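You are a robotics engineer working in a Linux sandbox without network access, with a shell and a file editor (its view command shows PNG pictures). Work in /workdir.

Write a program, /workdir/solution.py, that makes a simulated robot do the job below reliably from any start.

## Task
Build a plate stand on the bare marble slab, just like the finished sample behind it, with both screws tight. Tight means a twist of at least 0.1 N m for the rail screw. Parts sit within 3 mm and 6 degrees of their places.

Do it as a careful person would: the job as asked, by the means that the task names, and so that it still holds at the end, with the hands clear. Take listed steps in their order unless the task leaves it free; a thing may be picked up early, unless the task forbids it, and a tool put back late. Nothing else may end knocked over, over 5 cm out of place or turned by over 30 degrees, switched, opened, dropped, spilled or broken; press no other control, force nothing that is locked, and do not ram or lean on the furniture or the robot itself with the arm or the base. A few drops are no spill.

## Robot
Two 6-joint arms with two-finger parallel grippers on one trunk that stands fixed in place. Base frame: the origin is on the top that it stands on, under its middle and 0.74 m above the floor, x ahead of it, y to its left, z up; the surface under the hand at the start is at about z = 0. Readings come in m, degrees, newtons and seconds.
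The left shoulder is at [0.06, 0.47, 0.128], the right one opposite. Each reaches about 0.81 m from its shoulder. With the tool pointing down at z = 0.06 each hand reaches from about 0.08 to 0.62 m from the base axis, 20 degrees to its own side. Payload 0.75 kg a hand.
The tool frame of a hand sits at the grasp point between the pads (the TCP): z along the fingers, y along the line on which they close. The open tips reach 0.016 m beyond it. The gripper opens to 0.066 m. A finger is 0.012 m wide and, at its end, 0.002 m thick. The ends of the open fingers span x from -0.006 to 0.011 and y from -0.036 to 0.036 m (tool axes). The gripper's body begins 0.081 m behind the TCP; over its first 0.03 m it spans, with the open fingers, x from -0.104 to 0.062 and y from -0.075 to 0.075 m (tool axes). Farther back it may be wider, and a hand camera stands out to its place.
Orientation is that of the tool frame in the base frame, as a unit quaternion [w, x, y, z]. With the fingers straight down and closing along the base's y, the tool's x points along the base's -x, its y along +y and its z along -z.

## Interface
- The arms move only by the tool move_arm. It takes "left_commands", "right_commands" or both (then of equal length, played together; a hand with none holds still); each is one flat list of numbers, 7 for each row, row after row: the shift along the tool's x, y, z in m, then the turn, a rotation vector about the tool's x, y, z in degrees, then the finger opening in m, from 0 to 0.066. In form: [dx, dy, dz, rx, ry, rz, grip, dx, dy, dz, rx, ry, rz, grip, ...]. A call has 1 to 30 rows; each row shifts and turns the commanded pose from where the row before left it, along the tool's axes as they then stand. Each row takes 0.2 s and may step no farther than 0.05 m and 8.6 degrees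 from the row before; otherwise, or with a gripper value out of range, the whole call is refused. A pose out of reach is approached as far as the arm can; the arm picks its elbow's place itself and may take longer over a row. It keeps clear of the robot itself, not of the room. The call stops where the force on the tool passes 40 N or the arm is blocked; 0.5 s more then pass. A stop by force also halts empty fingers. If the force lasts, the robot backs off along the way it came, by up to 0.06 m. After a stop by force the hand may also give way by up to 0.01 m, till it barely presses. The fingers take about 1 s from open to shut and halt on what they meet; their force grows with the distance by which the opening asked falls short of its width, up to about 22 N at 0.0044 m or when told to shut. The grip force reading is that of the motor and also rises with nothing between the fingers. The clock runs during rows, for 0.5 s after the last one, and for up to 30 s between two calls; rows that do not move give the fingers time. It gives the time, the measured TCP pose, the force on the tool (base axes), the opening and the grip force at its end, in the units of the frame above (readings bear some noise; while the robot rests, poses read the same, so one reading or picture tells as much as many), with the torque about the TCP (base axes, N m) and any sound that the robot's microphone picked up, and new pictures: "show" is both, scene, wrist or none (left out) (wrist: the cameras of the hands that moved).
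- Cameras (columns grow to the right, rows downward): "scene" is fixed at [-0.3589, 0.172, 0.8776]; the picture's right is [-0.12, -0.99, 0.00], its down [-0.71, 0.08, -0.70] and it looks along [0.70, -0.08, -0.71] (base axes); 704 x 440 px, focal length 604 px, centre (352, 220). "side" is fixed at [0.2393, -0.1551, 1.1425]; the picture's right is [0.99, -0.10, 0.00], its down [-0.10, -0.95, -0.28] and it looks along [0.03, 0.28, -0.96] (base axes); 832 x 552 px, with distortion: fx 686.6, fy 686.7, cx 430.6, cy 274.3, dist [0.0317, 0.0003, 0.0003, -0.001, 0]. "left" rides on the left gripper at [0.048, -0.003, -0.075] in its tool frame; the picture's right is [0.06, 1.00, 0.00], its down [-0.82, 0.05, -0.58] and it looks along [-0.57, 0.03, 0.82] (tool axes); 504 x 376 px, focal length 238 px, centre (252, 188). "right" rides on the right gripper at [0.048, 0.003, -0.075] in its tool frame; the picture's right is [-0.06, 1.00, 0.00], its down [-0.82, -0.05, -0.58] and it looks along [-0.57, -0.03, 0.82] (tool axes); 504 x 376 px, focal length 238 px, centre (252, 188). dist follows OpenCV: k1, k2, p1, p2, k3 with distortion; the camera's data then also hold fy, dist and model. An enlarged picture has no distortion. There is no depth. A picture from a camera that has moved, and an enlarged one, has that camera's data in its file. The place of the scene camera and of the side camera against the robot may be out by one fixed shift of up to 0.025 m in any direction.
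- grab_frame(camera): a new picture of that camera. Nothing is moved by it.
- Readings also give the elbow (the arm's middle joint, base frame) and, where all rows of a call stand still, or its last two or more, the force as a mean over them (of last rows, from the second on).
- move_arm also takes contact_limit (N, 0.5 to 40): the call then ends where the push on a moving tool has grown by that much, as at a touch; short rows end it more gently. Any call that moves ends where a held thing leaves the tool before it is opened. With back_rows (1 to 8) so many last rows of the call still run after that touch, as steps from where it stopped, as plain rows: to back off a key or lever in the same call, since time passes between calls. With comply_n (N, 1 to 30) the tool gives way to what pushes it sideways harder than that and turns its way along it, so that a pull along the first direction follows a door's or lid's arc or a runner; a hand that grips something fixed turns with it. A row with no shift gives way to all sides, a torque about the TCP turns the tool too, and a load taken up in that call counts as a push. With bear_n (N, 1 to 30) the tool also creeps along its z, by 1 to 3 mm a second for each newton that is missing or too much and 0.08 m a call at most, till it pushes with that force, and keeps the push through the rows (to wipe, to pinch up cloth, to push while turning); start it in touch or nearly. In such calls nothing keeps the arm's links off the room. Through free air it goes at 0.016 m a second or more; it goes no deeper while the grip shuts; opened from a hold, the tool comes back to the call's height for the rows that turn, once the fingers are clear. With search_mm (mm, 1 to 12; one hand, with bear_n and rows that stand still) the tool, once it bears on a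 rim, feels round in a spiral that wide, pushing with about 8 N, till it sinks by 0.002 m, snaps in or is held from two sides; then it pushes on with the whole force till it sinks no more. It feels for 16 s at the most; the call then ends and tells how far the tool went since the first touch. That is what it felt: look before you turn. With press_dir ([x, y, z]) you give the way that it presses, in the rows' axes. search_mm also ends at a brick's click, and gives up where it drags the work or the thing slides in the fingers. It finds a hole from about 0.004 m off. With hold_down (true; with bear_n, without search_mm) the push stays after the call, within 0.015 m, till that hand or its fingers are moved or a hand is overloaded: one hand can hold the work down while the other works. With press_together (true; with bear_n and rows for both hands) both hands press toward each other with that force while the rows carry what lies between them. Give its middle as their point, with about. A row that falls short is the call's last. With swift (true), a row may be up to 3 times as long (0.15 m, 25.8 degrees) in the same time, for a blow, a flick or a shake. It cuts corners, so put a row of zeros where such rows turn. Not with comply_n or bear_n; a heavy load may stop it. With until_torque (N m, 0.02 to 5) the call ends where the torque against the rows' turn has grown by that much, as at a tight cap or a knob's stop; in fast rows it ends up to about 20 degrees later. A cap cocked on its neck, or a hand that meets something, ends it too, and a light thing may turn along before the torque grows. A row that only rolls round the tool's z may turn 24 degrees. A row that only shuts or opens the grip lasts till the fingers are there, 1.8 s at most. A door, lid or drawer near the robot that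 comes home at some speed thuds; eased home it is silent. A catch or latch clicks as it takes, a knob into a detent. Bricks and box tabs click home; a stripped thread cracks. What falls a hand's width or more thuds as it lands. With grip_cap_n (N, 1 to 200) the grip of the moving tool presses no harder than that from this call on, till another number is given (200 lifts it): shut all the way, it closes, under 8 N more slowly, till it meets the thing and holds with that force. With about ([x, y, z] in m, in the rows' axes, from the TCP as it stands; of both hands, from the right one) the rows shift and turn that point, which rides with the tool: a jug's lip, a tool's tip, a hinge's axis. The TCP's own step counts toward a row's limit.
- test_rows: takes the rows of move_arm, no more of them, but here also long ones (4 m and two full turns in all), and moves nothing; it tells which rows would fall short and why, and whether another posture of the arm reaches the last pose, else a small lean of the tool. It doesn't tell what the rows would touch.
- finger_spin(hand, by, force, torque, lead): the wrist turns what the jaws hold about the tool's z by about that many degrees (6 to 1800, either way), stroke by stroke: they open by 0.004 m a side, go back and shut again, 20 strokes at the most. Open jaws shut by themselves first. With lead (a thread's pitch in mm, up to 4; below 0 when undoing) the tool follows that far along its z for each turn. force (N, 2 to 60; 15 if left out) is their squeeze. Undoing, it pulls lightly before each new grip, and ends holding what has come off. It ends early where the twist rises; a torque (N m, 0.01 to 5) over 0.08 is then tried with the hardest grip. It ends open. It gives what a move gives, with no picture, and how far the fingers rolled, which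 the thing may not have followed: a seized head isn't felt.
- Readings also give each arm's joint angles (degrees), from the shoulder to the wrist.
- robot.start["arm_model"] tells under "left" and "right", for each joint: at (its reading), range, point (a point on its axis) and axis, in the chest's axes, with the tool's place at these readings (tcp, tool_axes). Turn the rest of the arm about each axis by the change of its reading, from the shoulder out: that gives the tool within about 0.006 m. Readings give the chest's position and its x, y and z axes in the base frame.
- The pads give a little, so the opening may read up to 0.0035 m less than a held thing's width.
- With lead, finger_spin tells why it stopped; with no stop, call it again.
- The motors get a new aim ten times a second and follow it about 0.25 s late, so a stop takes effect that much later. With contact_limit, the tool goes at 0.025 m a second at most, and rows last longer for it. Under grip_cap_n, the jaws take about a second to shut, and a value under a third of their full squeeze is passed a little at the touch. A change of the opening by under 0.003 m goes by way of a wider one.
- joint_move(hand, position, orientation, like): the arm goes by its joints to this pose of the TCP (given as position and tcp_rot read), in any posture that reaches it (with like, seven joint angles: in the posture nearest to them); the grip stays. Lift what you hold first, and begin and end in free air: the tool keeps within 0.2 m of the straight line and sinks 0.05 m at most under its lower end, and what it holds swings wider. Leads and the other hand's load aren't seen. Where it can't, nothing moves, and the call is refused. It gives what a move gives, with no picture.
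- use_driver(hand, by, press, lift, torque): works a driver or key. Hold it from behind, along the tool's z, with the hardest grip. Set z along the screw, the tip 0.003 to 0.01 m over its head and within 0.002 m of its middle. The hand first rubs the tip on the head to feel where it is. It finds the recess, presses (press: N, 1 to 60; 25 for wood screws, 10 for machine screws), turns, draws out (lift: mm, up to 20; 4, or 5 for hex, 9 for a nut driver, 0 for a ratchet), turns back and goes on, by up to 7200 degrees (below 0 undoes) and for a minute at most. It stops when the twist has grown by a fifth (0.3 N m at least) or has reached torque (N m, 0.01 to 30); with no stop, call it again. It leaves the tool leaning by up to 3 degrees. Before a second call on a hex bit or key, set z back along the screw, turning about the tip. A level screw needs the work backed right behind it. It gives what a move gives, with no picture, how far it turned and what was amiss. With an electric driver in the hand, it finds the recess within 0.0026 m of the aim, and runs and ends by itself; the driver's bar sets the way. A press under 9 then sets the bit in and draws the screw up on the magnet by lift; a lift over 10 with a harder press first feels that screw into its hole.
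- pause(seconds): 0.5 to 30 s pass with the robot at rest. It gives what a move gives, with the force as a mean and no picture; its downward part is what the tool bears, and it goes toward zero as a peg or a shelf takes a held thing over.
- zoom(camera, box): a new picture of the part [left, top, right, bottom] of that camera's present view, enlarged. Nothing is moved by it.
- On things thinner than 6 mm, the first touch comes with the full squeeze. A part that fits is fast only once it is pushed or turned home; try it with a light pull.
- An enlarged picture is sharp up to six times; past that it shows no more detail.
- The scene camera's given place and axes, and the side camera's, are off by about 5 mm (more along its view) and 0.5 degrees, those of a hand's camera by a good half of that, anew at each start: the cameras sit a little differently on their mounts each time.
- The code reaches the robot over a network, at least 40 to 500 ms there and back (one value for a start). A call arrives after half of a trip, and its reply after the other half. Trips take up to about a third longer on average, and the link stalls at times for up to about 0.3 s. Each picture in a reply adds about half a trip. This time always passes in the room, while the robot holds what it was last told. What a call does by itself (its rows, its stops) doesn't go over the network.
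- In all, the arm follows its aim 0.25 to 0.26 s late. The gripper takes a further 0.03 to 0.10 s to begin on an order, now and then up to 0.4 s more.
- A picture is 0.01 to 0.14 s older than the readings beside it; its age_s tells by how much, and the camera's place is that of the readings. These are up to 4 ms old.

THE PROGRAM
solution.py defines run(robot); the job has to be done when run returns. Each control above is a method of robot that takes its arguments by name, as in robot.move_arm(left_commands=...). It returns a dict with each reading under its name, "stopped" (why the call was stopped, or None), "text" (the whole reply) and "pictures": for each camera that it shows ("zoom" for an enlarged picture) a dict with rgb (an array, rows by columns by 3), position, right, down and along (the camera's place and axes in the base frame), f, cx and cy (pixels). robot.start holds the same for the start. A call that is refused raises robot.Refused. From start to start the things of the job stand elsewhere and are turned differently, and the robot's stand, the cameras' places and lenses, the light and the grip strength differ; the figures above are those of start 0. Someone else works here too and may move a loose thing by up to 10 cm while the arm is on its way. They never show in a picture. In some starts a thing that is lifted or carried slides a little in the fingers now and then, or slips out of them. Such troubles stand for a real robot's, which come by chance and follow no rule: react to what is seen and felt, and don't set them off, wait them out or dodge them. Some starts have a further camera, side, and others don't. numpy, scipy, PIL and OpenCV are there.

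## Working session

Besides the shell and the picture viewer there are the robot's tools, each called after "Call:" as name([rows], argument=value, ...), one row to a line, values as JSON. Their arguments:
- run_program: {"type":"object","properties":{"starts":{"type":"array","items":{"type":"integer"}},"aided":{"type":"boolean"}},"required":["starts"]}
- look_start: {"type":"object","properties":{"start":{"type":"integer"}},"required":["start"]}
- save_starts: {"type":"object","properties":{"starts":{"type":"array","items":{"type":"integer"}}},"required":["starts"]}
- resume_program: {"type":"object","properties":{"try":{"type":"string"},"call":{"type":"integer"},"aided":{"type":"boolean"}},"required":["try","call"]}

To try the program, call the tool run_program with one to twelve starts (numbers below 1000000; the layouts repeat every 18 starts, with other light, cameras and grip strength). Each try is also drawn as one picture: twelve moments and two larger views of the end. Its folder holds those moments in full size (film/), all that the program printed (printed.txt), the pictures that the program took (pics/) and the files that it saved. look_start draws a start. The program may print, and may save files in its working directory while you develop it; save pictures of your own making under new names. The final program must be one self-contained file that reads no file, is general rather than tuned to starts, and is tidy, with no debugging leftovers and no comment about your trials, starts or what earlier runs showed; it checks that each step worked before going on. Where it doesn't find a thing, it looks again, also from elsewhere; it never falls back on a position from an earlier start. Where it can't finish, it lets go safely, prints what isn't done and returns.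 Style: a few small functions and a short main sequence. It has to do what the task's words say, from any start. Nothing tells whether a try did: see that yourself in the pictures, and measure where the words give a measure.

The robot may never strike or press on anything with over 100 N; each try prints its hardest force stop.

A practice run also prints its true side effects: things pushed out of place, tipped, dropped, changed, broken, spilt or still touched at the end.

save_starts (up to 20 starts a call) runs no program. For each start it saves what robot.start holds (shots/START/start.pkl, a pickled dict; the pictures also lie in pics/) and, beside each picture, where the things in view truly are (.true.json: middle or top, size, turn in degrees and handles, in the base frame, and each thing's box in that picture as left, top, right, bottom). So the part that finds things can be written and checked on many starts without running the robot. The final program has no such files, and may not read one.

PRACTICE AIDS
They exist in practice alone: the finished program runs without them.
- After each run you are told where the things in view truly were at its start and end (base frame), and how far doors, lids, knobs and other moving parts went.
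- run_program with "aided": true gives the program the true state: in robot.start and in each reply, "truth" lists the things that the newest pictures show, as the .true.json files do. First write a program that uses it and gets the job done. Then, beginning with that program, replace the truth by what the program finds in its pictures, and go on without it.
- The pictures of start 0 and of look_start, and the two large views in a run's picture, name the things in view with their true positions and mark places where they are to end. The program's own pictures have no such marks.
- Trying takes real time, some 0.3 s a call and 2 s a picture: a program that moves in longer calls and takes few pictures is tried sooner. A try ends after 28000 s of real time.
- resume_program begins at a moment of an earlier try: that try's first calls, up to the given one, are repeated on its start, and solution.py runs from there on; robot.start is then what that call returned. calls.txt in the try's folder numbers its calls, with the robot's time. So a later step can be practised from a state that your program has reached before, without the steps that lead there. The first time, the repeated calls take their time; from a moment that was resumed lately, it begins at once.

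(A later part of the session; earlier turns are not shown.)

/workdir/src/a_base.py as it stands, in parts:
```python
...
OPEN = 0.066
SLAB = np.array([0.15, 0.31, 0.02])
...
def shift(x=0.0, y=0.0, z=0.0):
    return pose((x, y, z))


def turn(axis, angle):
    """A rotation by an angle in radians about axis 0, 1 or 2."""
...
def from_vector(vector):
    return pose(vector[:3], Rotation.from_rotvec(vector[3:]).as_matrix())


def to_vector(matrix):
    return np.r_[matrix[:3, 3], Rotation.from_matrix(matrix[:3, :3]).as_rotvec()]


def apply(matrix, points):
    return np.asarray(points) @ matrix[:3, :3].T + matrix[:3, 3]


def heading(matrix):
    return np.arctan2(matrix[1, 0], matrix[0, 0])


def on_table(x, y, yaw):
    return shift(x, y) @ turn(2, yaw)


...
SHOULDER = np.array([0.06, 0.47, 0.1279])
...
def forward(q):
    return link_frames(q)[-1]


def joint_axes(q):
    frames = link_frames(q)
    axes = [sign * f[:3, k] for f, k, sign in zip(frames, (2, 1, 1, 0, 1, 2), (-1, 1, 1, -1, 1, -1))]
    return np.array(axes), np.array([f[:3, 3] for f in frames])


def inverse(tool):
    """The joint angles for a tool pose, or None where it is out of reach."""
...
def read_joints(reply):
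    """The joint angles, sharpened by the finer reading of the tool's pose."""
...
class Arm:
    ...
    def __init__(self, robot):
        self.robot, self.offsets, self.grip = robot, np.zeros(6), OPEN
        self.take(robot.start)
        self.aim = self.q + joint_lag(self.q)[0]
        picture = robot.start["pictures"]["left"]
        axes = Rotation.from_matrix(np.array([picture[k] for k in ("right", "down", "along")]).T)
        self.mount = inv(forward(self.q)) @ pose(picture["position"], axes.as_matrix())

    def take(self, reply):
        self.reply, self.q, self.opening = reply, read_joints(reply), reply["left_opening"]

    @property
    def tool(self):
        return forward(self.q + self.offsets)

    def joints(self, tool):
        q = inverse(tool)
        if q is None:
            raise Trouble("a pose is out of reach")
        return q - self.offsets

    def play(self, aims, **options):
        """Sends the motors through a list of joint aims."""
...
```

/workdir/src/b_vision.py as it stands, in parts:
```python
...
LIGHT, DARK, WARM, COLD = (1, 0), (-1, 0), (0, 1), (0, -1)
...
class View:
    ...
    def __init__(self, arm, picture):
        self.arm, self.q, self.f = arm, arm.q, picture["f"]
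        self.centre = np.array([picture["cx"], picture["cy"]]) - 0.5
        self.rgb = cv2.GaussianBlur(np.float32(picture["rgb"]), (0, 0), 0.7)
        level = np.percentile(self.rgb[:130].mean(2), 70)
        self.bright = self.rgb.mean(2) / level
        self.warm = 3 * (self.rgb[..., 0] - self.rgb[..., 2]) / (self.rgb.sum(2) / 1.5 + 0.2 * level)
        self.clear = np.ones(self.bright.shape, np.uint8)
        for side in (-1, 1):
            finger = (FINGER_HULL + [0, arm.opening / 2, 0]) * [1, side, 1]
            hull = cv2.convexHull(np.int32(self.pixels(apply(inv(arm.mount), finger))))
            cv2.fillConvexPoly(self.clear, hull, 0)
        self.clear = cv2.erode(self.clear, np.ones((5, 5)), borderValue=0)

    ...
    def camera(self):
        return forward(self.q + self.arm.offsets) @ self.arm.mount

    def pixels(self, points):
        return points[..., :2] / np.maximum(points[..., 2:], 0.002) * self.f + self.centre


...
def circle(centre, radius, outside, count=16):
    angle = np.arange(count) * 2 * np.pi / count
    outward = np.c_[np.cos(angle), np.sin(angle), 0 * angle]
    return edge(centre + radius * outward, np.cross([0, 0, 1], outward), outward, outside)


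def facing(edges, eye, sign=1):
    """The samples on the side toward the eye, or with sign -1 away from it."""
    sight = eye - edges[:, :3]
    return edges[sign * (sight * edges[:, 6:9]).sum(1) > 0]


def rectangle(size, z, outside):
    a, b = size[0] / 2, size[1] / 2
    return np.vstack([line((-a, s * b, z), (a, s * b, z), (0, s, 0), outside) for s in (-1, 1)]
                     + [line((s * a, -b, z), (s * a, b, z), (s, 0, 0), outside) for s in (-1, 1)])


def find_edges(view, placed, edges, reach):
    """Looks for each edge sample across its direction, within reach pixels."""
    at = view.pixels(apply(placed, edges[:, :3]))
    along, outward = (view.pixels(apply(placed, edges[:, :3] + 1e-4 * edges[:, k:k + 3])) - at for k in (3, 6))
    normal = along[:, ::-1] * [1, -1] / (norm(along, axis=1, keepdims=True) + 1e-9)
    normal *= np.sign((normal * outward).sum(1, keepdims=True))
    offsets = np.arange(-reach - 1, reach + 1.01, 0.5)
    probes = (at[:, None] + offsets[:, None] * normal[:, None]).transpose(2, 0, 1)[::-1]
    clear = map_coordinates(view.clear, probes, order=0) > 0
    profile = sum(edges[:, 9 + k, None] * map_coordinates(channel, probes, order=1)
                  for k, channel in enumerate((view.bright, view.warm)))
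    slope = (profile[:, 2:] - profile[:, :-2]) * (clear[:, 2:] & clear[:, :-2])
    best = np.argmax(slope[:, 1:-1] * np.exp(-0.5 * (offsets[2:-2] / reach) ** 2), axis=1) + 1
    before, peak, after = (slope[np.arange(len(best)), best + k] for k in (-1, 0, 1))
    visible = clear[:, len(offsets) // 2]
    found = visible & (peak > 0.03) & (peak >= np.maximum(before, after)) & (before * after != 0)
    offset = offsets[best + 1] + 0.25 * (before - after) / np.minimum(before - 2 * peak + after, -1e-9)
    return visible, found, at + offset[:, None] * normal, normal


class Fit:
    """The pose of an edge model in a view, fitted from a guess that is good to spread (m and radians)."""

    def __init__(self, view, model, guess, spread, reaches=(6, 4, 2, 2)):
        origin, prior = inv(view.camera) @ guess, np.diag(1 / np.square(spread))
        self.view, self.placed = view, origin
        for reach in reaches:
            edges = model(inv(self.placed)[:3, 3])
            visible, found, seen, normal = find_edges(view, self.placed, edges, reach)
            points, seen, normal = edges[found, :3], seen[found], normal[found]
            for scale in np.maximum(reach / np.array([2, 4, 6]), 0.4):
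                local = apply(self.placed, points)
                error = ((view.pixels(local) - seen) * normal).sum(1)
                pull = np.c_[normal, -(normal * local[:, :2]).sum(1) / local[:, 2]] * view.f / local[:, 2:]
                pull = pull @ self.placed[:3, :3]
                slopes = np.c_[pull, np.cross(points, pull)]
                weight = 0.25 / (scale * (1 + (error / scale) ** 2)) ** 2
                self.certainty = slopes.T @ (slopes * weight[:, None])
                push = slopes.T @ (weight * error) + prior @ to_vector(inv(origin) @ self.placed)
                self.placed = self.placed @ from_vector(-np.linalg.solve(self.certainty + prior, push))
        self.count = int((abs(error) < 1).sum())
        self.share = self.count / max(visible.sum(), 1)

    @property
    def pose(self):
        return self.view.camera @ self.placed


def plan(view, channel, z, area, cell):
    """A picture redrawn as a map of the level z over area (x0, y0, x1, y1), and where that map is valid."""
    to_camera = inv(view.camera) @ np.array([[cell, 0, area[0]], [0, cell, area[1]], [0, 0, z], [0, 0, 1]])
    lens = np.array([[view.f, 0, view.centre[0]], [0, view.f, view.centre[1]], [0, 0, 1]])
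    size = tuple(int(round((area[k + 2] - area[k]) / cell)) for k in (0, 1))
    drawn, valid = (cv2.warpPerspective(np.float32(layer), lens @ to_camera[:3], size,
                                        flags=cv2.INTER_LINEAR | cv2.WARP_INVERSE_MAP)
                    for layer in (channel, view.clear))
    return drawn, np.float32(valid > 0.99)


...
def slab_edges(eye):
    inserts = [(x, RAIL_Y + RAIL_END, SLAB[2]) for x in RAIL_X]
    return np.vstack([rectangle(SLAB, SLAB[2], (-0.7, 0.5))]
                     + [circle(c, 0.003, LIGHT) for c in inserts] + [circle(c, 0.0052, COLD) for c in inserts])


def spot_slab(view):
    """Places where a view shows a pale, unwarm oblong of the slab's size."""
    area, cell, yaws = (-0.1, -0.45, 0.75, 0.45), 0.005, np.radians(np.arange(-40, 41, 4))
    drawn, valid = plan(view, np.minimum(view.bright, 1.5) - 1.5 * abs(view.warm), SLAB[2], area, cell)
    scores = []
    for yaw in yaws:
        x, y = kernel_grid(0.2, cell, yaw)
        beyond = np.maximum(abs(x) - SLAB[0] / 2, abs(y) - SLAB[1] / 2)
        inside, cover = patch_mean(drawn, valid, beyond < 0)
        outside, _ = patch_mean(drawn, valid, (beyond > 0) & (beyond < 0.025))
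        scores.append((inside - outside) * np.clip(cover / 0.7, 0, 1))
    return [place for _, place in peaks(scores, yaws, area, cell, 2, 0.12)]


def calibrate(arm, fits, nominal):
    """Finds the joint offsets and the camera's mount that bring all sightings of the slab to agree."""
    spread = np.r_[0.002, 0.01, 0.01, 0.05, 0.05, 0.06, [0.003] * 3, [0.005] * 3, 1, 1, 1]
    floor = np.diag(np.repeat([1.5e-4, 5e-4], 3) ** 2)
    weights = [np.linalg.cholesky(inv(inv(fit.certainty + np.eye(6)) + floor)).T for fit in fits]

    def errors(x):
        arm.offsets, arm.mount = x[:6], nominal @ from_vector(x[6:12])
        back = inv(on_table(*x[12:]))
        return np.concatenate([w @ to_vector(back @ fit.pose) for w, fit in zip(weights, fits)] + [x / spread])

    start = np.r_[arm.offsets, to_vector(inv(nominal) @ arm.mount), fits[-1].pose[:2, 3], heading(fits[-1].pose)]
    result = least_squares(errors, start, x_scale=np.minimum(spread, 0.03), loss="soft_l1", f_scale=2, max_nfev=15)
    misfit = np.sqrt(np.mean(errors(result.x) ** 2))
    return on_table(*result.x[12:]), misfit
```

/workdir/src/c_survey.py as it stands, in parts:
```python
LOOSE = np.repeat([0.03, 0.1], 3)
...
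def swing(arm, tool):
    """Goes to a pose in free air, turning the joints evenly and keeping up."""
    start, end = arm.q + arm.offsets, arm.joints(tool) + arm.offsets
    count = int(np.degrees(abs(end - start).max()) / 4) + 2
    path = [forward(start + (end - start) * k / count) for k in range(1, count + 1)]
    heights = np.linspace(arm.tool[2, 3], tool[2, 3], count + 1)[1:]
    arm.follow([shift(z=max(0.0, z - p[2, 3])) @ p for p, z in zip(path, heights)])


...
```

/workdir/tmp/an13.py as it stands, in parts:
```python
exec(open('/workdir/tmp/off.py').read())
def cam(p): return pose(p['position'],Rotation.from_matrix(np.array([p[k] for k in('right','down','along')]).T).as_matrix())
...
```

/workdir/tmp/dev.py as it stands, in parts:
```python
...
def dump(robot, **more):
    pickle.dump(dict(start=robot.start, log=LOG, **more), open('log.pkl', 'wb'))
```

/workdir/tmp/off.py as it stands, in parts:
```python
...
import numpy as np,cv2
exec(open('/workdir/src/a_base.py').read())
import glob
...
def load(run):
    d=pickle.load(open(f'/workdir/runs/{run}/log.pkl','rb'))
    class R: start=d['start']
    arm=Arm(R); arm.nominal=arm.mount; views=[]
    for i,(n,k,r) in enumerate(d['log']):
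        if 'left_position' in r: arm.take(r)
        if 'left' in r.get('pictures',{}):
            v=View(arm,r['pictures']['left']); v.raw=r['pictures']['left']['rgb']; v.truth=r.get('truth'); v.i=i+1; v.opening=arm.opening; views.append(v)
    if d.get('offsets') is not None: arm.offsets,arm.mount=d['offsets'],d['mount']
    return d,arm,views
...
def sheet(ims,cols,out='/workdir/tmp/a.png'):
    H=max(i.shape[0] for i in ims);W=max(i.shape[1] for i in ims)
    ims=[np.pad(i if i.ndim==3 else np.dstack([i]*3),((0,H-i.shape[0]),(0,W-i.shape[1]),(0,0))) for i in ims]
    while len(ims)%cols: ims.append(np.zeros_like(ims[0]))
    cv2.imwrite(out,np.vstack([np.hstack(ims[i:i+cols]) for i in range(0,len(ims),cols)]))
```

```bash
cd /workdir; cat > tmp/an14.py <<'E'
exec(open('/workdir/tmp/off.py').read())
import os
def torque(q):
    axes, points = joint_axes(q)
    masses = ((0.8, (points[1] + points[2]) / 2, 1), (0.8, (points[2] + points[3]) / 2, 2),(0.9, 0.55 * points[3] + 0.45 * points[5], 5))
    return sum(m * (np.cross(c - points, [0, 0, -9.8]) * axes).sum(1) * (np.arange(6) <= last) for m, c, last in masses)
if not os.path.exists('tmp/d14.pkl'):
    D={}
    for s in (0,1,2,9,12,13,15,16):
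        d,arm,V=load(f'007_start{s}'); rows=[]; qs=[read_joints(r) for n,k,r in d['log']]
        for v in V:
            f=Fit(v,slab_edges,d['slab'],LOOSE,(6,4,2,2))
            if f.share>.6 and f.count>120: rows.append((v.q,f.placed,f.certainty,np.sign(v.q-qs[max(v.i-3,0)]),torque(v.q)))
        D[s]=(rows,arm.nominal,d['slab'])
    pickle.dump(D,open('tmp/d14.pkl','wb'))
D=pickle.load(open('tmp/d14.pkl','rb'))
B=dict(off=[.002,.01,.01,.05,.05,.06],mount=[.003]*3+[.005]*3,slab=[1,1,1],flex=[.01]*6,gsign=[.01]*6,dirn=[.005]*6,gain=[.02]*6,f=[.01],z=[.003])
def run(s,use,show=False):
    rows,X0,slab=D[s]; sg=np.concatenate([B[k] for k in use]); floor=np.diag(np.repeat([1.5e-4,5e-4],3)**2)
    W=[np.linalg.cholesky(inv(inv(r[2]+np.eye(6))+floor)).T for r in rows]
    def un(x):
        d={k:np.zeros(len(v)) for k,v in B.items()};i=0
        for k in use: d[k]=x[i:i+len(B[k])]; i+=len(B[k])
        return d
    def res(x,raw=False):
        d=un(x);o=[]
        for (q,M,H,dr,g),w in zip(rows,W):
            qq=q+d['off']+d['flex']*g+d['gsign']*np.tanh(g/.05)+d['dirn']*dr+d['gain']*(q-[.9,.2,1.4,0,1.3,0])
            M=M.copy(); M[2,3]*=1+d['f'][0]
            e=to_vector(inv(shift(z=d['z'][0])@slab@on_table(*d['slab']))@forward(qq)@X0@from_vector(d['mount'])@M)
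            o.append(e*([1000]*3+[57.3]*3) if raw else w@e)
        return np.array(o) if raw else np.r_[np.ravel(o),x/sg]
    f=least_squares(res,np.zeros(len(sg)),x_scale=np.minimum(sg,.02),max_nfev=6); d=un(f.x)
    print(s,len(rows),'chi %.2f'%np.sqrt(np.mean(f.fun**2)),res(f.x,True).std(0)[:3],*[f"{k} {(d[k]*([1000]*3+[57.3]*3 if k=='mount' else 1000 if k in 'fz' else 57.3)).round(2)}" for k in use[1:] if k!='slab'])
for extra in ([],['flex'],['gsign'],['dirn'],['gain'],['z','f']):
    print(extra)
    for s in D: run(s,['off','mount','slab']+extra)
E
python3 tmp/an14.py
```

```text
[]
0 20 chi 0.79 [0.19 0.71 0.46] mount [-1.98 -0.58  1.8   0.17 -0.15 -0.12]
1 20 chi 1.39 [0.31 1.31 0.95] mount [ 1.25  2.35 -4.58  0.11  0.12  0.07]
2 19 chi 1.97 [0.37 1.62 1.03] mount [-0.63  0.04 -1.76  0.12  0.71  0.44]
9 18 chi 1.50 [0.3  0.74 0.52] mount [1.8  3.11 0.81 0.35 0.02 0.03]
12 20 chi 1.40 [0.33 1.3  0.77] mount [-1.98  2.17 -4.84  0.04  0.23  0.17]
13 20 chi 0.87 [0.19 0.63 0.43] mount [ 2.33 -0.02 -5.02  0.03  0.02 -0.03]
15 20 chi 1.14 [0.31 1.1  0.81] mount [ 1.07  0.22 -3.6   0.13 -0.16 -0.08]
16 20 chi 0.89 [0.21 0.78 0.53] mount [ 2.1   0.9  -2.23  0.22 -0.17 -0.18]
['flex']
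0 20 chi 0.74 [0.19 0.62 0.42] mount [-1.99 -0.6   1.79  0.17 -0.15 -0.12] flex [-0.    0.01 -0.04  0.07 -0.06  0.  ]
1 20 chi 1.30 [0.29 1.21 0.94] mount [ 1.41  2.71 -5.    0.13  0.09  0.05] flex [-0.    0.03  0.   -0.13 -0.19  0.  ]
2 19 chi 1.73 [0.37 1.42 1.08] mount [-0.35  0.63 -2.29  0.19  0.65  0.39] flex [-0.    0.06  0.03 -0.2  -0.29  0.  ]
9 18 chi 1.10 [0.26 0.43 0.39] mount [ 1.94  3.64 -0.06  0.38 -0.    0.01] flex [ 0.    0.07 -0.02 -0.07 -0.32  0.  ]
12 20 chi 1.18 [0.28 1.16 0.76] mount [-1.7   2.83 -5.74  0.06  0.18  0.13] flex [-0.    0.04 -0.06 -0.26 -0.35  0.  ]
13 20 chi 0.72 [0.16 0.42 0.34] mount [ 2.25  0.04 -5.16  0.04  0.03 -0.03] flex [-0.    0.03  0.08  0.16 -0.22  0.  ]
15 20 chi 1.09 [0.3  1.02 0.78] mount [ 1.05  0.23 -3.77  0.11 -0.16 -0.08] flex [-0.    0.01 -0.02  0.06 -0.17  0.  ]
16 20 chi 0.83 [0.2  0.69 0.5 ] mount [ 2.11  1.01 -2.52  0.2  -0.18 -0.18] flex [ 0.    0.01 -0.03  0.   -0.19  0.  ]
['gsign']
0 20 chi 0.75 [0.18 0.66 0.45] mount [-1.99 -0.57  1.76  0.16 -0.14 -0.11] gsign [-0.   -0.19 -0.05  0.01 -0.03  0.  ]
1 20 chi 1.33 [0.28 1.33 0.96] mount [ 1.27  2.7  -5.02  0.12  0.1   0.06] gsign [-0.    0.19 -0.09 -0.05 -0.05  0.  ]
2 19 chi 1.86 [0.36 1.59 1.02] mount [-0.61  0.57 -2.28  0.15  0.69  0.43] gsign [-0.    0.44 -0.14 -0.07 -0.06  0.  ]
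9 18 chi 1.27 [0.29 0.62 0.45] mount [ 1.76  3.64  0.04  0.33 -0.01  0.01] gsign [-0.    0.12  0.16 -0.05 -0.09  0.  ]
12 20 chi 1.33 [0.29 1.26 0.76] mount [-1.9   2.38 -5.29  0.02  0.22  0.16] gsign [-0.    0.09  0.04 -0.01 -0.08  0.  ]
13 20 chi 0.77 [0.15 0.55 0.4 ] mount [ 2.35  0.04 -5.18  0.01  0.01 -0.04] gsign [-0.   -0.13  0.21  0.02 -0.05  0.  ]
15 20 chi 1.09 [0.3  1.02 0.78] mount [ 1.07  0.16 -3.62  0.11 -0.15 -0.07] gsign [ 0.   -0.23  0.07  0.03 -0.03  0.  ]
16 20 chi 0.86 [0.21 0.73 0.51] mount [ 2.1   0.91 -2.27  0.21 -0.17 -0.18] gsign [-0.   -0.3   0.02  0.01 -0.02  0.  ]
['dirn']
0 20 chi 0.75 [0.19 0.71 0.45] mount [-1.92 -0.56  1.77  0.17 -0.15 -0.12] dirn [-0.01 -0.01 -0.   -0.    0.01 -0.01]
1 20 chi 1.29 [0.31 1.22 0.91] mount [ 1.65  2.39 -4.72  0.1   0.08  0.04] dirn [-0.01 -0.03 -0.07 -0.   -0.03 -0.03]
2 19 chi 1.77 [0.4  1.51 1.06] mount [-0.29  0.24 -1.95  0.12  0.68  0.42] dirn [-0.04  0.   -0.04  0.   -0.01 -0.05]
9 18 chi 1.27 [0.32 0.61 0.58] mount [2.09 2.99 0.85 0.36 0.01 0.02] dirn [-0.01  0.03 -0.01 -0.01  0.01 -0.08]
12 20 chi 1.26 [0.34 1.18 0.75] mount [-1.72  2.17 -4.96  0.04  0.21  0.15] dirn [-0.02  0.01 -0.02 -0.01  0.02 -0.05]
13 20 chi 0.80 [0.2  0.55 0.42] mount [ 2.28 -0.   -5.01  0.04  0.03 -0.02] dirn [-0.    0.03  0.   -0.01  0.   -0.01]
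15 20 chi 1.07 [0.29 1.07 0.8 ] mount [ 1.18  0.34 -3.65  0.14 -0.16 -0.08] dirn [-0.02 -0.03 -0.04 -0.01 -0.02  0.  ]
16 20 chi 0.82 [0.19 0.74 0.51] mount [ 2.22  0.89 -2.29  0.22 -0.18 -0.19] dirn [-0.   -0.01  0.    0.01  0.03 -0.01]
['gain']
0 20 chi 0.73 [0.18 0.56 0.38] mount [-1.96 -0.65  1.74  0.17 -0.15 -0.12] gain [-0.06 -0.01 -0.09 -0.09 -0.04 -0.02]
1 20 chi 1.08 [0.26 0.7  0.55] mount [ 1.59  1.93 -4.94  0.09  0.07  0.04] gain [-0.11 -0.35 -0.64 -0.2  -0.39 -0.05]
2 19 chi 1.49 [0.36 0.86 0.62] mount [-0.14 -0.34 -2.46  0.12  0.64  0.39] gain [-0.18 -0.35 -0.81 -0.2  -0.47 -0.05]
9 18 chi 1.07 [0.23 0.33 0.27] mount [ 2.01  3.22 -0.18  0.35  0.    0.02] gain [-0.05  0.19 -0.32 -0.11 -0.15 -0.05]
12 20 chi 1.09 [0.3 0.8 0.5] mount [-1.66  2.43 -5.7   0.07  0.17  0.13] gain [-0.23 -0.23 -0.47 -0.04 -0.24 -0.05]
13 20 chi 0.72 [0.17 0.35 0.28] mount [ 2.28 -0.2  -5.01  0.03  0.03 -0.03] gain [-0.02  0.1  -0.14 -0.2  -0.12 -0.  ]
15 20 chi 1.00 [0.27 0.78 0.65] mount [ 1.17  0.15 -4.07  0.1  -0.17 -0.09] gain [-0.2  -0.26 -0.28 -0.15 -0.11 -0.07]
16 20 chi 0.81 [0.18 0.58 0.43] mount [ 2.16  0.89 -2.49  0.22 -0.18 -0.19] gain [-0.13 -0.12 -0.16 -0.08 -0.07 -0.04]
['z', 'f']
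0 20 chi 0.76 [0.17 0.67 0.42] mount [-1.92 -0.87  1.46  0.15 -0.16 -0.12] z [-0.86] f [1.89]
1 20 chi 1.16 [0.2  0.87 0.53] mount [ 1.36  1.06 -7.46 -0.01  0.08  0.05] z [-3.19] f [11.93]
2 19 chi 1.66 [0.29 1.19 0.63] mount [-0.38 -1.78 -4.88 -0.03  0.66  0.4 ] z [-4.95] f [14.41]
9 18 chi 1.18 [0.24 0.47 0.23] mount [ 2.47  1.44 -1.35  0.21 -0.08 -0.04] z [-4.29] f [11.49]
12 20 chi 1.04 [0.19 0.92 0.45] mount [-1.67  0.6  -7.12 -0.08  0.17  0.13] z [-4.75] f [11.22]
13 20 chi 0.73 [0.15 0.47 0.3 ] mount [ 2.64 -0.82 -6.11 -0.03 -0.03 -0.07] z [-2.23] f [5.71]
15 20 chi 1.07 [0.27 0.87 0.59] mount [ 1.05 -0.27 -5.21  0.08 -0.16 -0.08] z [-1.07] f [6.02]
16 20 chi 0.82 [0.18 0.65 0.4 ] mount [ 2.18  0.36 -3.15  0.18 -0.19 -0.19] z [-1.48] f [4.22]
```

```bash
cd /workdir; cat > tmp/an15.py <<'E'
src=open('/workdir/tmp/an14.py').read()
exec(src[:src.index('if not os')]); D={}
exec(src[src.index('B=dict'):src.index('for extra')])
L={s:load(f'007_start{s}') for s in (1,2,9,12,15)}
def variant(name,gam,w,sides=False):
    print(name)
    def model(eye):
        E=rectangle(SLAB,SLAB[2],w)
        if sides: E=facing(E,eye,-1); E=np.vstack([E,facing(rectangle(SLAB,SLAB[2],DARK),eye)])
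        return E
    for s,(d,arm,V) in L.items():
        rows=[]
        for v in V:
            g=cv2.GaussianBlur((np.float32(v.raw)/255)**gam,(0,0),.7); lv=np.percentile(g[:130].mean(2),70); v.bright=g.mean(2)/lv; v.warm=2*(g[...,0]-g[...,2])/lv
            f=Fit(v,model,d['slab'],LOOSE,(6,4,2,2))
            if f.share>.6 and f.count>100: rows.append((v.q,f.placed,f.certainty,0*v.q,torque(v.q)))
        D[s]=(rows,arm.nominal,d['slab']); run(s,['off','mount','slab','z','f'])
variant('lum',1,DARK); variant('lum lin',2.2,DARK)
E
python3 tmp/an15.py
```

```text
lum
1 20 chi 0.87 [0.18 0.65 0.36] mount [ 1.31  1.22 -7.15 -0.    0.09  0.05] z [-3.03] f [9.53]
2 19 chi 1.40 [0.28 0.92 0.43] mount [-0.47 -1.76 -4.89 -0.05  0.67  0.41] z [-4.85] f [12.85]
9 19 chi 0.94 [0.19 0.29 0.21] mount [ 2.48  1.39 -1.24  0.21 -0.08 -0.05] z [-4.44] f [10.25]
12 20 chi 0.81 [0.2  0.69 0.29] mount [-1.82  0.66 -6.79 -0.08  0.19  0.14] z [-4.62] f [8.74]
15 20 chi 0.82 [0.24 0.64 0.4 ] mount [ 0.97 -0.34 -5.17  0.06 -0.15 -0.07] z [-0.95] f [4.9]
lum lin
1 20 chi 0.70 [0.18 0.22 0.19] mount [ 1.34  1.48 -6.11  0.03  0.09  0.05] z [-3.06] f [4.69]
2 19 chi 1.32 [0.32 0.49 0.32] mount [-0.42 -1.37 -3.75  0.01  0.67  0.41] z [-4.8] f [7.26]
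9 19 chi 0.85 [0.18 0.26 0.31] mount [ 2.45  1.53 -0.76  0.22 -0.08 -0.04] z [-4.65] f [7.64]
12 20 chi 0.69 [0.19 0.2  0.25] mount [-1.77  0.99 -5.5  -0.03  0.19  0.14] z [-4.55] f [2.83]
15 20 chi 0.69 [0.18 0.3  0.23] mount [ 1.   -0.06 -4.53  0.09 -0.15 -0.07] z [-0.86] f [1.5]
```

```bash
cd /workdir; cat > tmp/an16.py <<'E'
src=open('/workdir/tmp/an14.py').read()
exec(src[:src.index('if not os')]); D={}
body=src[src.index('B=dict'):src.index('for extra')].replace("z=[.003]","z=[.01],tilt=[.01,.01]").replace("shift(z=d['z'][0])@slab","shift(z=d['z'][0])@slab@turn(0,d['tilt'][0])@turn(1,d['tilt'][1])").replace("[.003]*3+[.005]*3","[.004]*3+[.008]*3").replace("[.002,.01,.01,.05,.05,.06]","[.002,.015,.015,.06,.06,.08]")
exec(body)
if not os.path.exists('tmp/d16.pkl'):
  for s in (0,1,2,9,12,13,15,16):
    d,arm,V=load(f'007_start{s}'); rows=[]; qs=[read_joints(r) for n,k,r in d['log']]
    for v in V:
        g=cv2.GaussianBlur((np.float32(v.raw)/255)**2.2,(0,0),.7); lv=np.percentile(g[:130].mean(2),70); v.bright=g.mean(2)/lv; v.warm=2*(g[...,0]-g[...,2])/lv
        f=Fit(v,lambda e:rectangle(SLAB,SLAB[2],DARK),d['slab'],LOOSE,(6,4,2,2))
        if f.share>.6 and f.count>100: rows.append((v.q,f.placed,f.certainty,np.sign(v.q-qs[max(v.i-3,0)]),torque(v.q)))
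    D[s]=(rows,arm.nominal,d['slab'])
  pickle.dump(D,open('tmp/d16.pkl','wb'))
D=pickle.load(open('tmp/d16.pkl','rb'))
for extra in (['z'],['z','tilt'],['z','f'],['z','flex'],['z','gsign'],['z','dirn']):
    print(extra)
    for s in D: run(s,['off','mount','slab']+extra)
E
python3 tmp/an16.py
```

```text
['z']
0 20 chi 0.57 [0.14 0.46 0.33] mount [-1.96 -0.71  1.79  0.17 -0.15 -0.12] z [-1.05]
1 20 chi 0.72 [0.19 0.36 0.3 ] mount [ 1.45  1.75 -4.64  0.08  0.08  0.04] z [-3.]
2 19 chi 1.33 [0.31 0.65 0.41] mount [-0.3  -0.94 -1.5   0.09  0.67  0.38] z [-4.65]
9 19 chi 0.90 [0.18 0.44 0.23] mount [ 2.33  1.96  1.51  0.3  -0.06 -0.03] z [-4.45]
12 20 chi 0.68 [0.2  0.24 0.25] mount [-1.7   1.14 -4.59 -0.01  0.18  0.14] z [-4.57]
13 19 chi 0.55 [0.12 0.23 0.17] mount [ 2.55 -0.55 -4.9   0.   -0.01 -0.08] z [-2.76]
15 20 chi 0.68 [0.19 0.31 0.26] mount [ 1.05  0.03 -4.06  0.1  -0.16 -0.07] z [-0.82]
16 20 chi 0.60 [0.15 0.24 0.23] mount [ 2.16  0.62 -2.31  0.21 -0.17 -0.2 ] z [-1.49]
['z', 'tilt']
0 20 chi 0.45 [0.13 0.52 0.33] mount [-2.3  -0.41  1.66  0.21 -0.08 -0.07] z [-2.] tilt [ 0.15 -0.2 ]
1 20 chi 0.57 [0.15 0.28 0.28] mount [ 1.86  1.32 -4.46  0.02  0.   -0.02] z [-1.64] tilt [-0.21  0.24]
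2 19 chi 0.60 [0.16 0.38 0.33] mount [ 0.92 -2.18 -1.03 -0.09  0.41  0.19] z [-1.33] tilt [-0.57  0.69]
9 19 chi 0.55 [0.12 0.34 0.24] mount [ 3.05  1.53  1.87  0.26 -0.19 -0.13] z [-3.63] tilt [-0.23  0.45]
12 20 chi 0.51 [0.14 0.19 0.2 ] mount [-1.26  0.84 -4.42 -0.05  0.1   0.08] z [-3.58] tilt [-0.17  0.29]
13 19 chi 0.51 [0.12 0.23 0.16] mount [ 2.74 -0.82 -4.81 -0.03 -0.04 -0.1 ] z [-2.04] tilt [-0.13  0.08]
15 20 chi 0.59 [0.19 0.3  0.26] mount [ 0.75  0.21 -4.19  0.12 -0.1  -0.02] z [-1.36] tilt [ 0.1  -0.22]
16 20 chi 0.47 [0.12 0.29 0.24] mount [ 1.82  1.06 -2.43  0.27 -0.11 -0.15] z [-2.97] tilt [ 0.21 -0.17]
['z', 'f']
0 20 chi 0.57 [0.14 0.43 0.3 ] mount [-1.98 -0.77  1.49  0.16 -0.14 -0.12] z [-1.08] f [0.99]
1 20 chi 0.68 [0.19 0.21 0.19] mount [ 1.34  1.45 -6.21  0.03  0.09  0.05] z [-3.15] f [5.03]
2 19 chi 1.28 [0.32 0.49 0.33] mount [-0.47 -1.43 -3.86  0.01  0.69  0.4 ] z [-4.94] f [7.7]
9 19 chi 0.83 [0.18 0.26 0.31] mount [ 2.48  1.49 -0.76  0.22 -0.08 -0.05] z [-4.79] f [7.75]
12 20 chi 0.66 [0.2  0.2  0.26] mount [-1.77  0.95 -5.58 -0.04  0.19  0.15] z [-4.68] f [3.15]
13 19 chi 0.52 [0.11 0.27 0.22] mount [ 2.63 -0.8  -6.05 -0.04 -0.02 -0.09] z [-2.95] f [3.83]
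15 20 chi 0.67 [0.18 0.3  0.23] mount [ 1.01 -0.06 -4.59  0.09 -0.16 -0.06] z [-0.88] f [1.67]
16 20 chi 0.60 [0.15 0.22 0.21] mount [ 2.14  0.56 -2.64  0.2  -0.17 -0.2 ] z [-1.52] f [1.06]
['z', 'flex']
0 20 chi 0.55 [0.14 0.41 0.31] mount [-2.   -0.76  1.84  0.17 -0.14 -0.12] z [-0.98] flex [-0.    0.01 -0.08  0.06  0.04  0.  ]
1 20 chi 0.70 [0.18 0.4  0.31] mount [ 1.48  1.58 -4.43  0.07  0.08  0.04] z [-3.44] flex [ 0.   -0.01 -0.07  0.    0.12  0.  ]
2 19 chi 1.29 [0.32 0.61 0.44] mount [-0.31 -0.38 -2.06  0.13  0.67  0.38] z [-3.51] flex [ 0.    0.01  0.01 -0.18 -0.02  0.  ]
9 19 chi 0.82 [0.17 0.35 0.25] mount [ 2.2   2.67  0.56  0.32 -0.04 -0.01] z [-2.8] flex [-0.    0.03 -0.03 -0.04 -0.13  0.  ]
12 20 chi 0.65 [0.19 0.25 0.26] mount [-1.71  1.46 -5.05 -0.01  0.18  0.14] z [-4.07] flex [ 0.   -0.   -0.11 -0.13 -0.    0.  ]
13 19 chi 0.52 [0.11 0.22 0.16] mount [ 2.48 -0.8  -4.6   0.    0.   -0.07] z [-3.09] flex [ 0.    0.01  0.07  0.16 -0.03  0.  ]
15 20 chi 0.64 [0.18 0.3  0.25] mount [ 1.05 -0.22 -3.95  0.07 -0.16 -0.06] z [-1.41] flex [-0.   -0.02  0.    0.06 -0.07  0.  ]
16 20 chi 0.57 [0.15 0.21 0.23] mount [ 2.12  0.77 -2.63  0.19 -0.17 -0.2 ] z [-1.16] flex [ 0.   -0.   -0.05 -0.02 -0.1   0.  ]
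['z', 'gsign']
0 20 chi 0.56 [0.14 0.43 0.32] mount [-1.98 -0.66  1.7   0.17 -0.14 -0.12] z [-0.89] gsign [ 0.   -0.1  -0.04  0.   -0.02  0.  ]
1 20 chi 0.70 [0.17 0.37 0.3 ] mount [ 1.41  1.96 -4.89  0.08  0.09  0.05] z [-2.65] gsign [-0.    0.14 -0.04 -0.02 -0.01  0.  ]
2 19 chi 1.30 [0.3  0.65 0.42] mount [-0.33 -0.85 -1.55  0.1   0.67  0.39] z [-4.56] gsign [-0.    0.35 -0.11 -0.02  0.01  0.  ]
9 19 chi 0.86 [0.18 0.41 0.22] mount [ 2.25  2.24  1.13  0.29 -0.05 -0.02] z [-3.82] gsign [-0.    0.13  0.09 -0.   -0.03  0.  ]
12 20 chi 0.66 [0.2  0.24 0.25] mount [-1.71  1.28 -4.82 -0.01  0.18  0.14] z [-4.28] gsign [-0.    0.12  0.04 -0.01 -0.02  0.  ]
13 19 chi 0.51 [0.11 0.21 0.16] mount [ 2.53 -0.65 -4.76 -0.01 -0.   -0.07] z [-2.82] gsign [ 0.   -0.02  0.13  0.04 -0.01  0.  ]
15 20 chi 0.65 [0.18 0.29 0.24] mount [ 1.03  0.09 -4.21  0.09 -0.16 -0.06] z [-0.61] gsign [ 0.   -0.13  0.02  0.01 -0.02  0.  ]
16 20 chi 0.59 [0.15 0.24 0.23] mount [ 2.16  0.64 -2.34  0.21 -0.17 -0.2 ] z [-1.45] gsign [ 0.   -0.15  0.01 -0.   -0.    0.  ]
['z', 'dirn']
0 20 chi 0.55 [0.14 0.5  0.33] mount [-1.98 -0.75  1.85  0.17 -0.15 -0.12] z [-1.3] dirn [0.   0.   0.01 0.01 0.01 0.01]
1 20 chi 0.68 [0.17 0.33 0.28] mount [ 1.58  1.77 -4.76  0.07  0.08  0.04] z [-2.75] dirn [ 0.   -0.03 -0.04  0.   -0.02 -0.01]
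2 19 chi 1.27 [0.3  0.62 0.43] mount [-0.28 -0.85 -1.58  0.08  0.67  0.38] z [-4.81] dirn [-0.02 -0.01 -0.02 -0.01 -0.02  0.01]
9 19 chi 0.82 [0.16 0.39 0.27] mount [ 2.38  2.06  1.38  0.3  -0.05 -0.02] z [-3.94] dirn [-0.01  0.   -0.02 -0.01 -0.   -0.03]
12 20 chi 0.67 [0.19 0.23 0.26] mount [-1.73  1.14 -4.57 -0.01  0.18  0.14] z [-4.54] dirn [-0.    0.    0.   -0.01  0.   -0.  ]
13 19 chi 0.52 [0.13 0.22 0.18] mount [ 2.47 -0.6  -4.79  0.01 -0.   -0.07] z [-3.02] dirn [ 0.    0.01  0.   -0.    0.    0.02]
15 20 chi 0.62 [0.15 0.33 0.26] mount [ 1.09  0.03 -3.9   0.11 -0.17 -0.07] z [-1.25] dirn [-0.01 -0.02 -0.01 -0.01 -0.02  0.  ]
16 20 chi 0.56 [0.14 0.24 0.24] mount [ 2.19  0.58 -2.29  0.21 -0.18 -0.21] z [-1.51] dirn [ 0.   -0.01  0.01  0.    0.01 -0.01]
```

```bash
cd /workdir; python3 - <<'E'
s=open('src/a_base.py').read()
s=s.replace('''        self.robot, self.offsets, self.grip = robot, np.zeros(6), OPEN
''','''        self.robot, self.stand, self.offsets, self.grip = robot, np.eye(4), np.zeros(6), OPEN
''').replace('''    @property
    def tool(self):
        return forward(self.q + self.offsets)
''','''    def tool_at(self, q):
        return self.stand @ forward(q + self.offsets)

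    @property
    def tool(self):
        return self.tool_at(self.q)
''').replace("q = inverse(tool)\n        if q is None:\n            raise","q = inverse(inv(self.stand) @ tool)\n        if q is None:\n            raise")
open('src/a_base.py','w').write(s)
s=open('src/b_vision.py').read()
s=s.replace('''        self.rgb = cv2.GaussianBlur(np.float32(picture["rgb"]), (0, 0), 0.7)
        level = np.percentile(self.rgb[:130].mean(2), 70)
        self.bright = self.rgb.mean(2) / level
        self.warm = 3 * (self.rgb[..., 0] - self.rgb[..., 2]) / (self.rgb.sum(2) / 1.5 + 0.2 * level)
''','''        light = cv2.GaussianBlur((np.float32(picture["rgb"]) / 255) ** 2.2, (0, 0), 0.7)
        self.bright, self.warm = light.mean(2), light[..., 0] - light[..., 2]
''').replace("return forward(self.q + self.arm.offsets) @ self.arm.mount","return self.arm.tool_at(self.q) @ self.arm.mount")
s=s.replace('''    profile = sum(edges[:, 9 + k, None] * map_coordinates(channel, probes, order=1)
                  for k, channel in enumerate((view.bright, view.warm)))
''','''    bright, warm = (map_coordinates(channel, probes, order=1) for channel in (view.bright, view.warm))
    profile = (edges[:, 9:10] * bright + edges[:, 10:11] * warm) / (bright.mean(1, keepdims=True) + 0.01)
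''').replace("(peak > 0.03)","(peak > 0.06)")
i=s.index('class Fit'); j=s.index('def plan')
s=s[:i]+'''class Fit:
    """The pose of an edge model in a view, fitted from a guess that is good to spread (m and radians)."""

    def __init__(self, view, model, guess, spread, reaches=(6, 4, 2, 2)):
        origin, prior = inv(view.camera) @ guess, np.diag(1 / np.square([*spread, 0.2]))
        self.view, self.placed, glare = view, origin, 0.0
        for reach in reaches:
            edges = model(inv(self.placed)[:3, 3])
            visible, found, seen, normal = find_edges(view, self.placed, edges, reach)
            points, side, seen, normal = edges[found, :3], np.sign(edges[found, 9]), seen[found], normal[found]
            for scale in np.maximum(reach / np.array([2, 4, 6]), 0.4):
                local = apply(self.placed, points)
                error = ((view.pixels(local) - seen) * normal).sum(1) + glare * side
                pull = np.c_[normal, -(normal * local[:, :2]).sum(1) / local[:, 2]] * view.f / local[:, 2:]
                pull = pull @ self.placed[:3, :3]
                slopes = np.c_[pull, np.cross(points, pull), side]
                weight = 0.5 / (scale * (1 + (error / scale) ** 2)) ** 2
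                stiffness = slopes.T @ (slopes * weight[:, None]) + prior
                push = slopes.T @ (weight * error) + prior @ [*to_vector(inv(origin) @ self.placed), glare]
                step = -np.linalg.solve(stiffness, push)
                self.placed, glare = self.placed @ from_vector(step[:6]), glare + step[6]
        self.doubt, self.glare = inv(stiffness)[:6, :6], glare
        self.count = int((abs(error) < 1).sum())
        self.share = self.count / max(visible.sum(), 1)

    @property
    def pose(self):
        return self.view.camera @ self.placed


'''+s[j:]
s=s.replace("rectangle(SLAB, SLAB[2], (-0.7, 0.5))]","rectangle(SLAB, SLAB[2], DARK)]").replace(" + [circle(c, 0.0052, COLD) for c in inserts])",")").replace("circle(c, 0.003, LIGHT)","circle(c, 0.0052, (1, -0.5))")
s=s.replace("plan(view, np.minimum(view.bright, 1.5) - 1.5 * abs(view.warm), SLAB[2], area, cell)","plan(view, 0.3 * np.log(view.bright + 0.01) - abs(view.warm) / (view.bright + 0.01), SLAB[2],\n                        area, cell)")
i=s.index('def calibrate')
s=s[:i]+'''def calibrate(arm, fits, nominal):
    """Finds the joint offsets, camera mount and lean of the stand that bring all sightings of the slab to agree."""
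    spread = np.r_[[0.01] * 2, [0.06] * 3, [0.003] * 3, [0.005] * 3, 0.004, 0.01, 0.01, 1, 1, 1]
    floor = np.diag(np.repeat([1.5e-4, 5e-4], 3) ** 2)
    weights = [np.linalg.cholesky(inv(fit.doubt + floor)).T for fit in fits]

    def errors(x):
        arm.offsets, arm.mount = np.r_[0, x[:5]], nominal @ from_vector(x[5:11])
        arm.stand = pose(SHOULDER) @ from_vector([0, 0, *x[11:14], 0]) @ pose(-SHOULDER)
        back = inv(on_table(*x[14:]))
        return np.concatenate([w @ to_vector(back @ fit.pose) for w, fit in zip(weights, fits)] + [x / spread])

    start = np.r_[np.zeros(14), fits[-1].pose[:2, 3], heading(fits[-1].pose)]
    result = least_squares(errors, start, x_scale=np.minimum(spread, 0.03), max_nfev=6)
    result = least_squares(errors, result.x, x_scale=np.minimum(spread, 0.03), loss="cauchy", f_scale=2, max_nfev=6)
    misfit = np.sqrt(np.mean(errors(result.x) ** 2))
    return on_table(*result.x[14:]), misfit


'''
open('src/b_vision.py','w').write(s)
s=open('src/c_survey.py').read()
s=s.replace('''    start, end = arm.q + arm.offsets, arm.joints(tool) + arm.offsets''','''    start, end = arm.q, arm.joints(tool)''').replace("path = [forward(start","path = [arm.tool_at(start")
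open('src/c_survey.py','w').write(s)
s=open('tmp/off.py').read()
s=s.replace("arm.offsets,arm.mount=d['offsets'],d['mount']","arm.offsets,arm.mount,arm.stand=d['offsets'],d['mount'],d.get('stand',np.eye(4))")
open('tmp/off.py','w').write(s)
E
cat > tmp/an17.py <<'E'
exec(open('/workdir/tmp/off.py').read())
out={}; ims=[]
for s in (0,1,2,9,12,13,15,16):
    d,arm,V=load(f'007_start{s}')
    fits=[Fit(v,slab_edges,d['slab'],LOOSE,(6,4,2,2)) for v in V]
    for sel in (fits[:9],[f for f in fits if f.share>.6 and f.count>100]):
        slab,mis=calibrate(arm,sel,arm.nominal)
        e=np.array([to_vector(inv(slab)@f.pose) for f in fits[13:]])
        print(s,'%.2f'%mis,np.degrees(arm.offsets),to_vector(inv(arm.nominal)@arm.mount)*([1000]*3+[57.3]*3),np.degrees(to_vector(arm.stand)[3:5]),'glare %.2f'%np.mean([f.glare for f in sel]),'test',np.sqrt((e[:,:3]**2).mean(0))*1000)
    out[s]=(arm.offsets,arm.mount,arm.stand,slab)
    im=np.percentile([v.raw for v in V],70,axis=0).astype('u1')[:,:,::-1]; k=5
    im=cv2.resize(im,None,fx=k,fy=k,interpolation=cv2.INTER_CUBIC)
    for sg in(-1,1):
        for P in ((.009,sg*.033,.0145),(-.0006,sg*.033,.0138)):
            p=(V[0].pixels(apply(inv(arm.mount),P))+.5)*k-.5; cv2.circle(im,tuple(p.astype(int)),2,(0,0,255),-1)
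    ims.append(np.hstack([im[115*k:185*k,150*k:192*k],im[115*k:185*k,318*k:360*k]]))
pickle.dump(out,open('tmp/cal7.pkl','wb')); sheet(ims,4)
E
python3 tmp/an17.py
```

```text
0 0.46 [ 0.   -0.23 -0.18  2.62  1.41  3.6 ] [-2.11 -0.53  1.97  0.22 -0.1  -0.08] [-0.12  0.21] glare 0.01 test [0.17 0.8  0.42]
0 0.76 [ 0.   -0.09 -0.21  2.62  1.43  3.68] [-2.19 -0.33  1.63  0.22 -0.1  -0.08] [-0.21  0.15] glare -0.00 test [0.15 0.79 0.43]
1 0.58 [ 0.    0.23 -0.07 -1.1   3.2  -0.39] [ 1.52  1.33 -4.68  0.01  0.06  0.03] [ 0.14 -0.14] glare -0.06 test [0.18 0.15 0.3 ]
1 0.67 [ 0.    0.26 -0.06 -1.11  3.15 -0.34] [ 1.68  1.3  -4.61  0.01  0.03  0.01] [ 0.17 -0.16] glare -0.06 test [0.15 0.15 0.28]
2 0.83 [ 0.    0.49 -0.05 -5.17  1.22  7.33] [ 1.1  -2.22 -1.53 -0.11  0.41  0.16] [ 0.58 -0.68] glare -0.06 test [0.18 0.28 0.3 ]
2 0.81 [ 0.    0.53  0.02 -5.16  1.12  7.42] [ 1.02 -2.18 -1.17 -0.09  0.41  0.16] [ 0.53 -0.73] glare -0.05 test [0.17 0.23 0.27]
9 0.70 [ 0.    0.31  0.36 -2.98 -2.1  -3.63] [ 3.02  1.73  1.9   0.3  -0.21 -0.13] [ 0.17 -0.47] glare -0.00 test [0.21 0.23 0.26]
9 0.68 [ 0.    0.25  0.43 -3.01 -2.13 -3.64] [ 2.97  1.7   1.7   0.27 -0.19 -0.12] [ 0.17 -0.42] glare 0.00 test [0.18 0.21 0.2 ]
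12 0.57 [0.   0.31 0.23 1.37 1.22 0.65] [-1.08  0.92 -4.53 -0.04  0.09  0.07] [ 0.07 -0.44] glare -0.03 test [0.24 0.9  0.36]
12 0.93 [0.   0.2  0.23 1.37 1.23 0.75] [-1.15  0.91 -4.48 -0.04  0.08  0.06] [ 0.15 -0.39] glare -0.03 test [0.22 0.89 0.35]
13 0.50 [ 0.   -0.15  0.3  -0.85  0.83  3.05] [ 2.84 -0.89 -4.91 -0.05 -0.08 -0.1 ] [ 0.17 -0.14] glare -0.01 test [0.14 0.22 0.27]
13 0.68 [ 0.   -0.13  0.32 -0.89  0.8   3.02] [ 2.73 -0.78 -4.92 -0.04 -0.05 -0.08] [ 0.12 -0.08] glare -0.01 test [0.09 0.19 0.26]
15 0.61 [ 0.   -0.34 -0.08  0.86  0.01 -5.3 ] [ 0.67  0.18 -4.54  0.1  -0.05 -0.02] [-0.1   0.38] glare -0.03 test [0.31 0.22 0.23]
15 0.75 [ 0.   -0.16 -0.13  0.87 -0.03 -5.19] [ 0.64  0.4  -4.46  0.13 -0.06 -0.02] [-0.19  0.29] glare -0.04 test [0.25 0.17 0.16]
16 0.45 [ 0.   -0.18 -0.05  3.17  1.37  4.22] [ 1.91  0.87 -2.3   0.26 -0.13 -0.13] [-0.28  0.1 ] glare 0.00 test [0.19 0.36 0.19]
16 0.63 [ 0.   -0.17 -0.1   3.16  1.39  4.29] [ 1.79  1.08 -2.48  0.27 -0.11 -0.12] [-0.29  0.15] glare -0.01 test [0.13 0.33 0.22]
```

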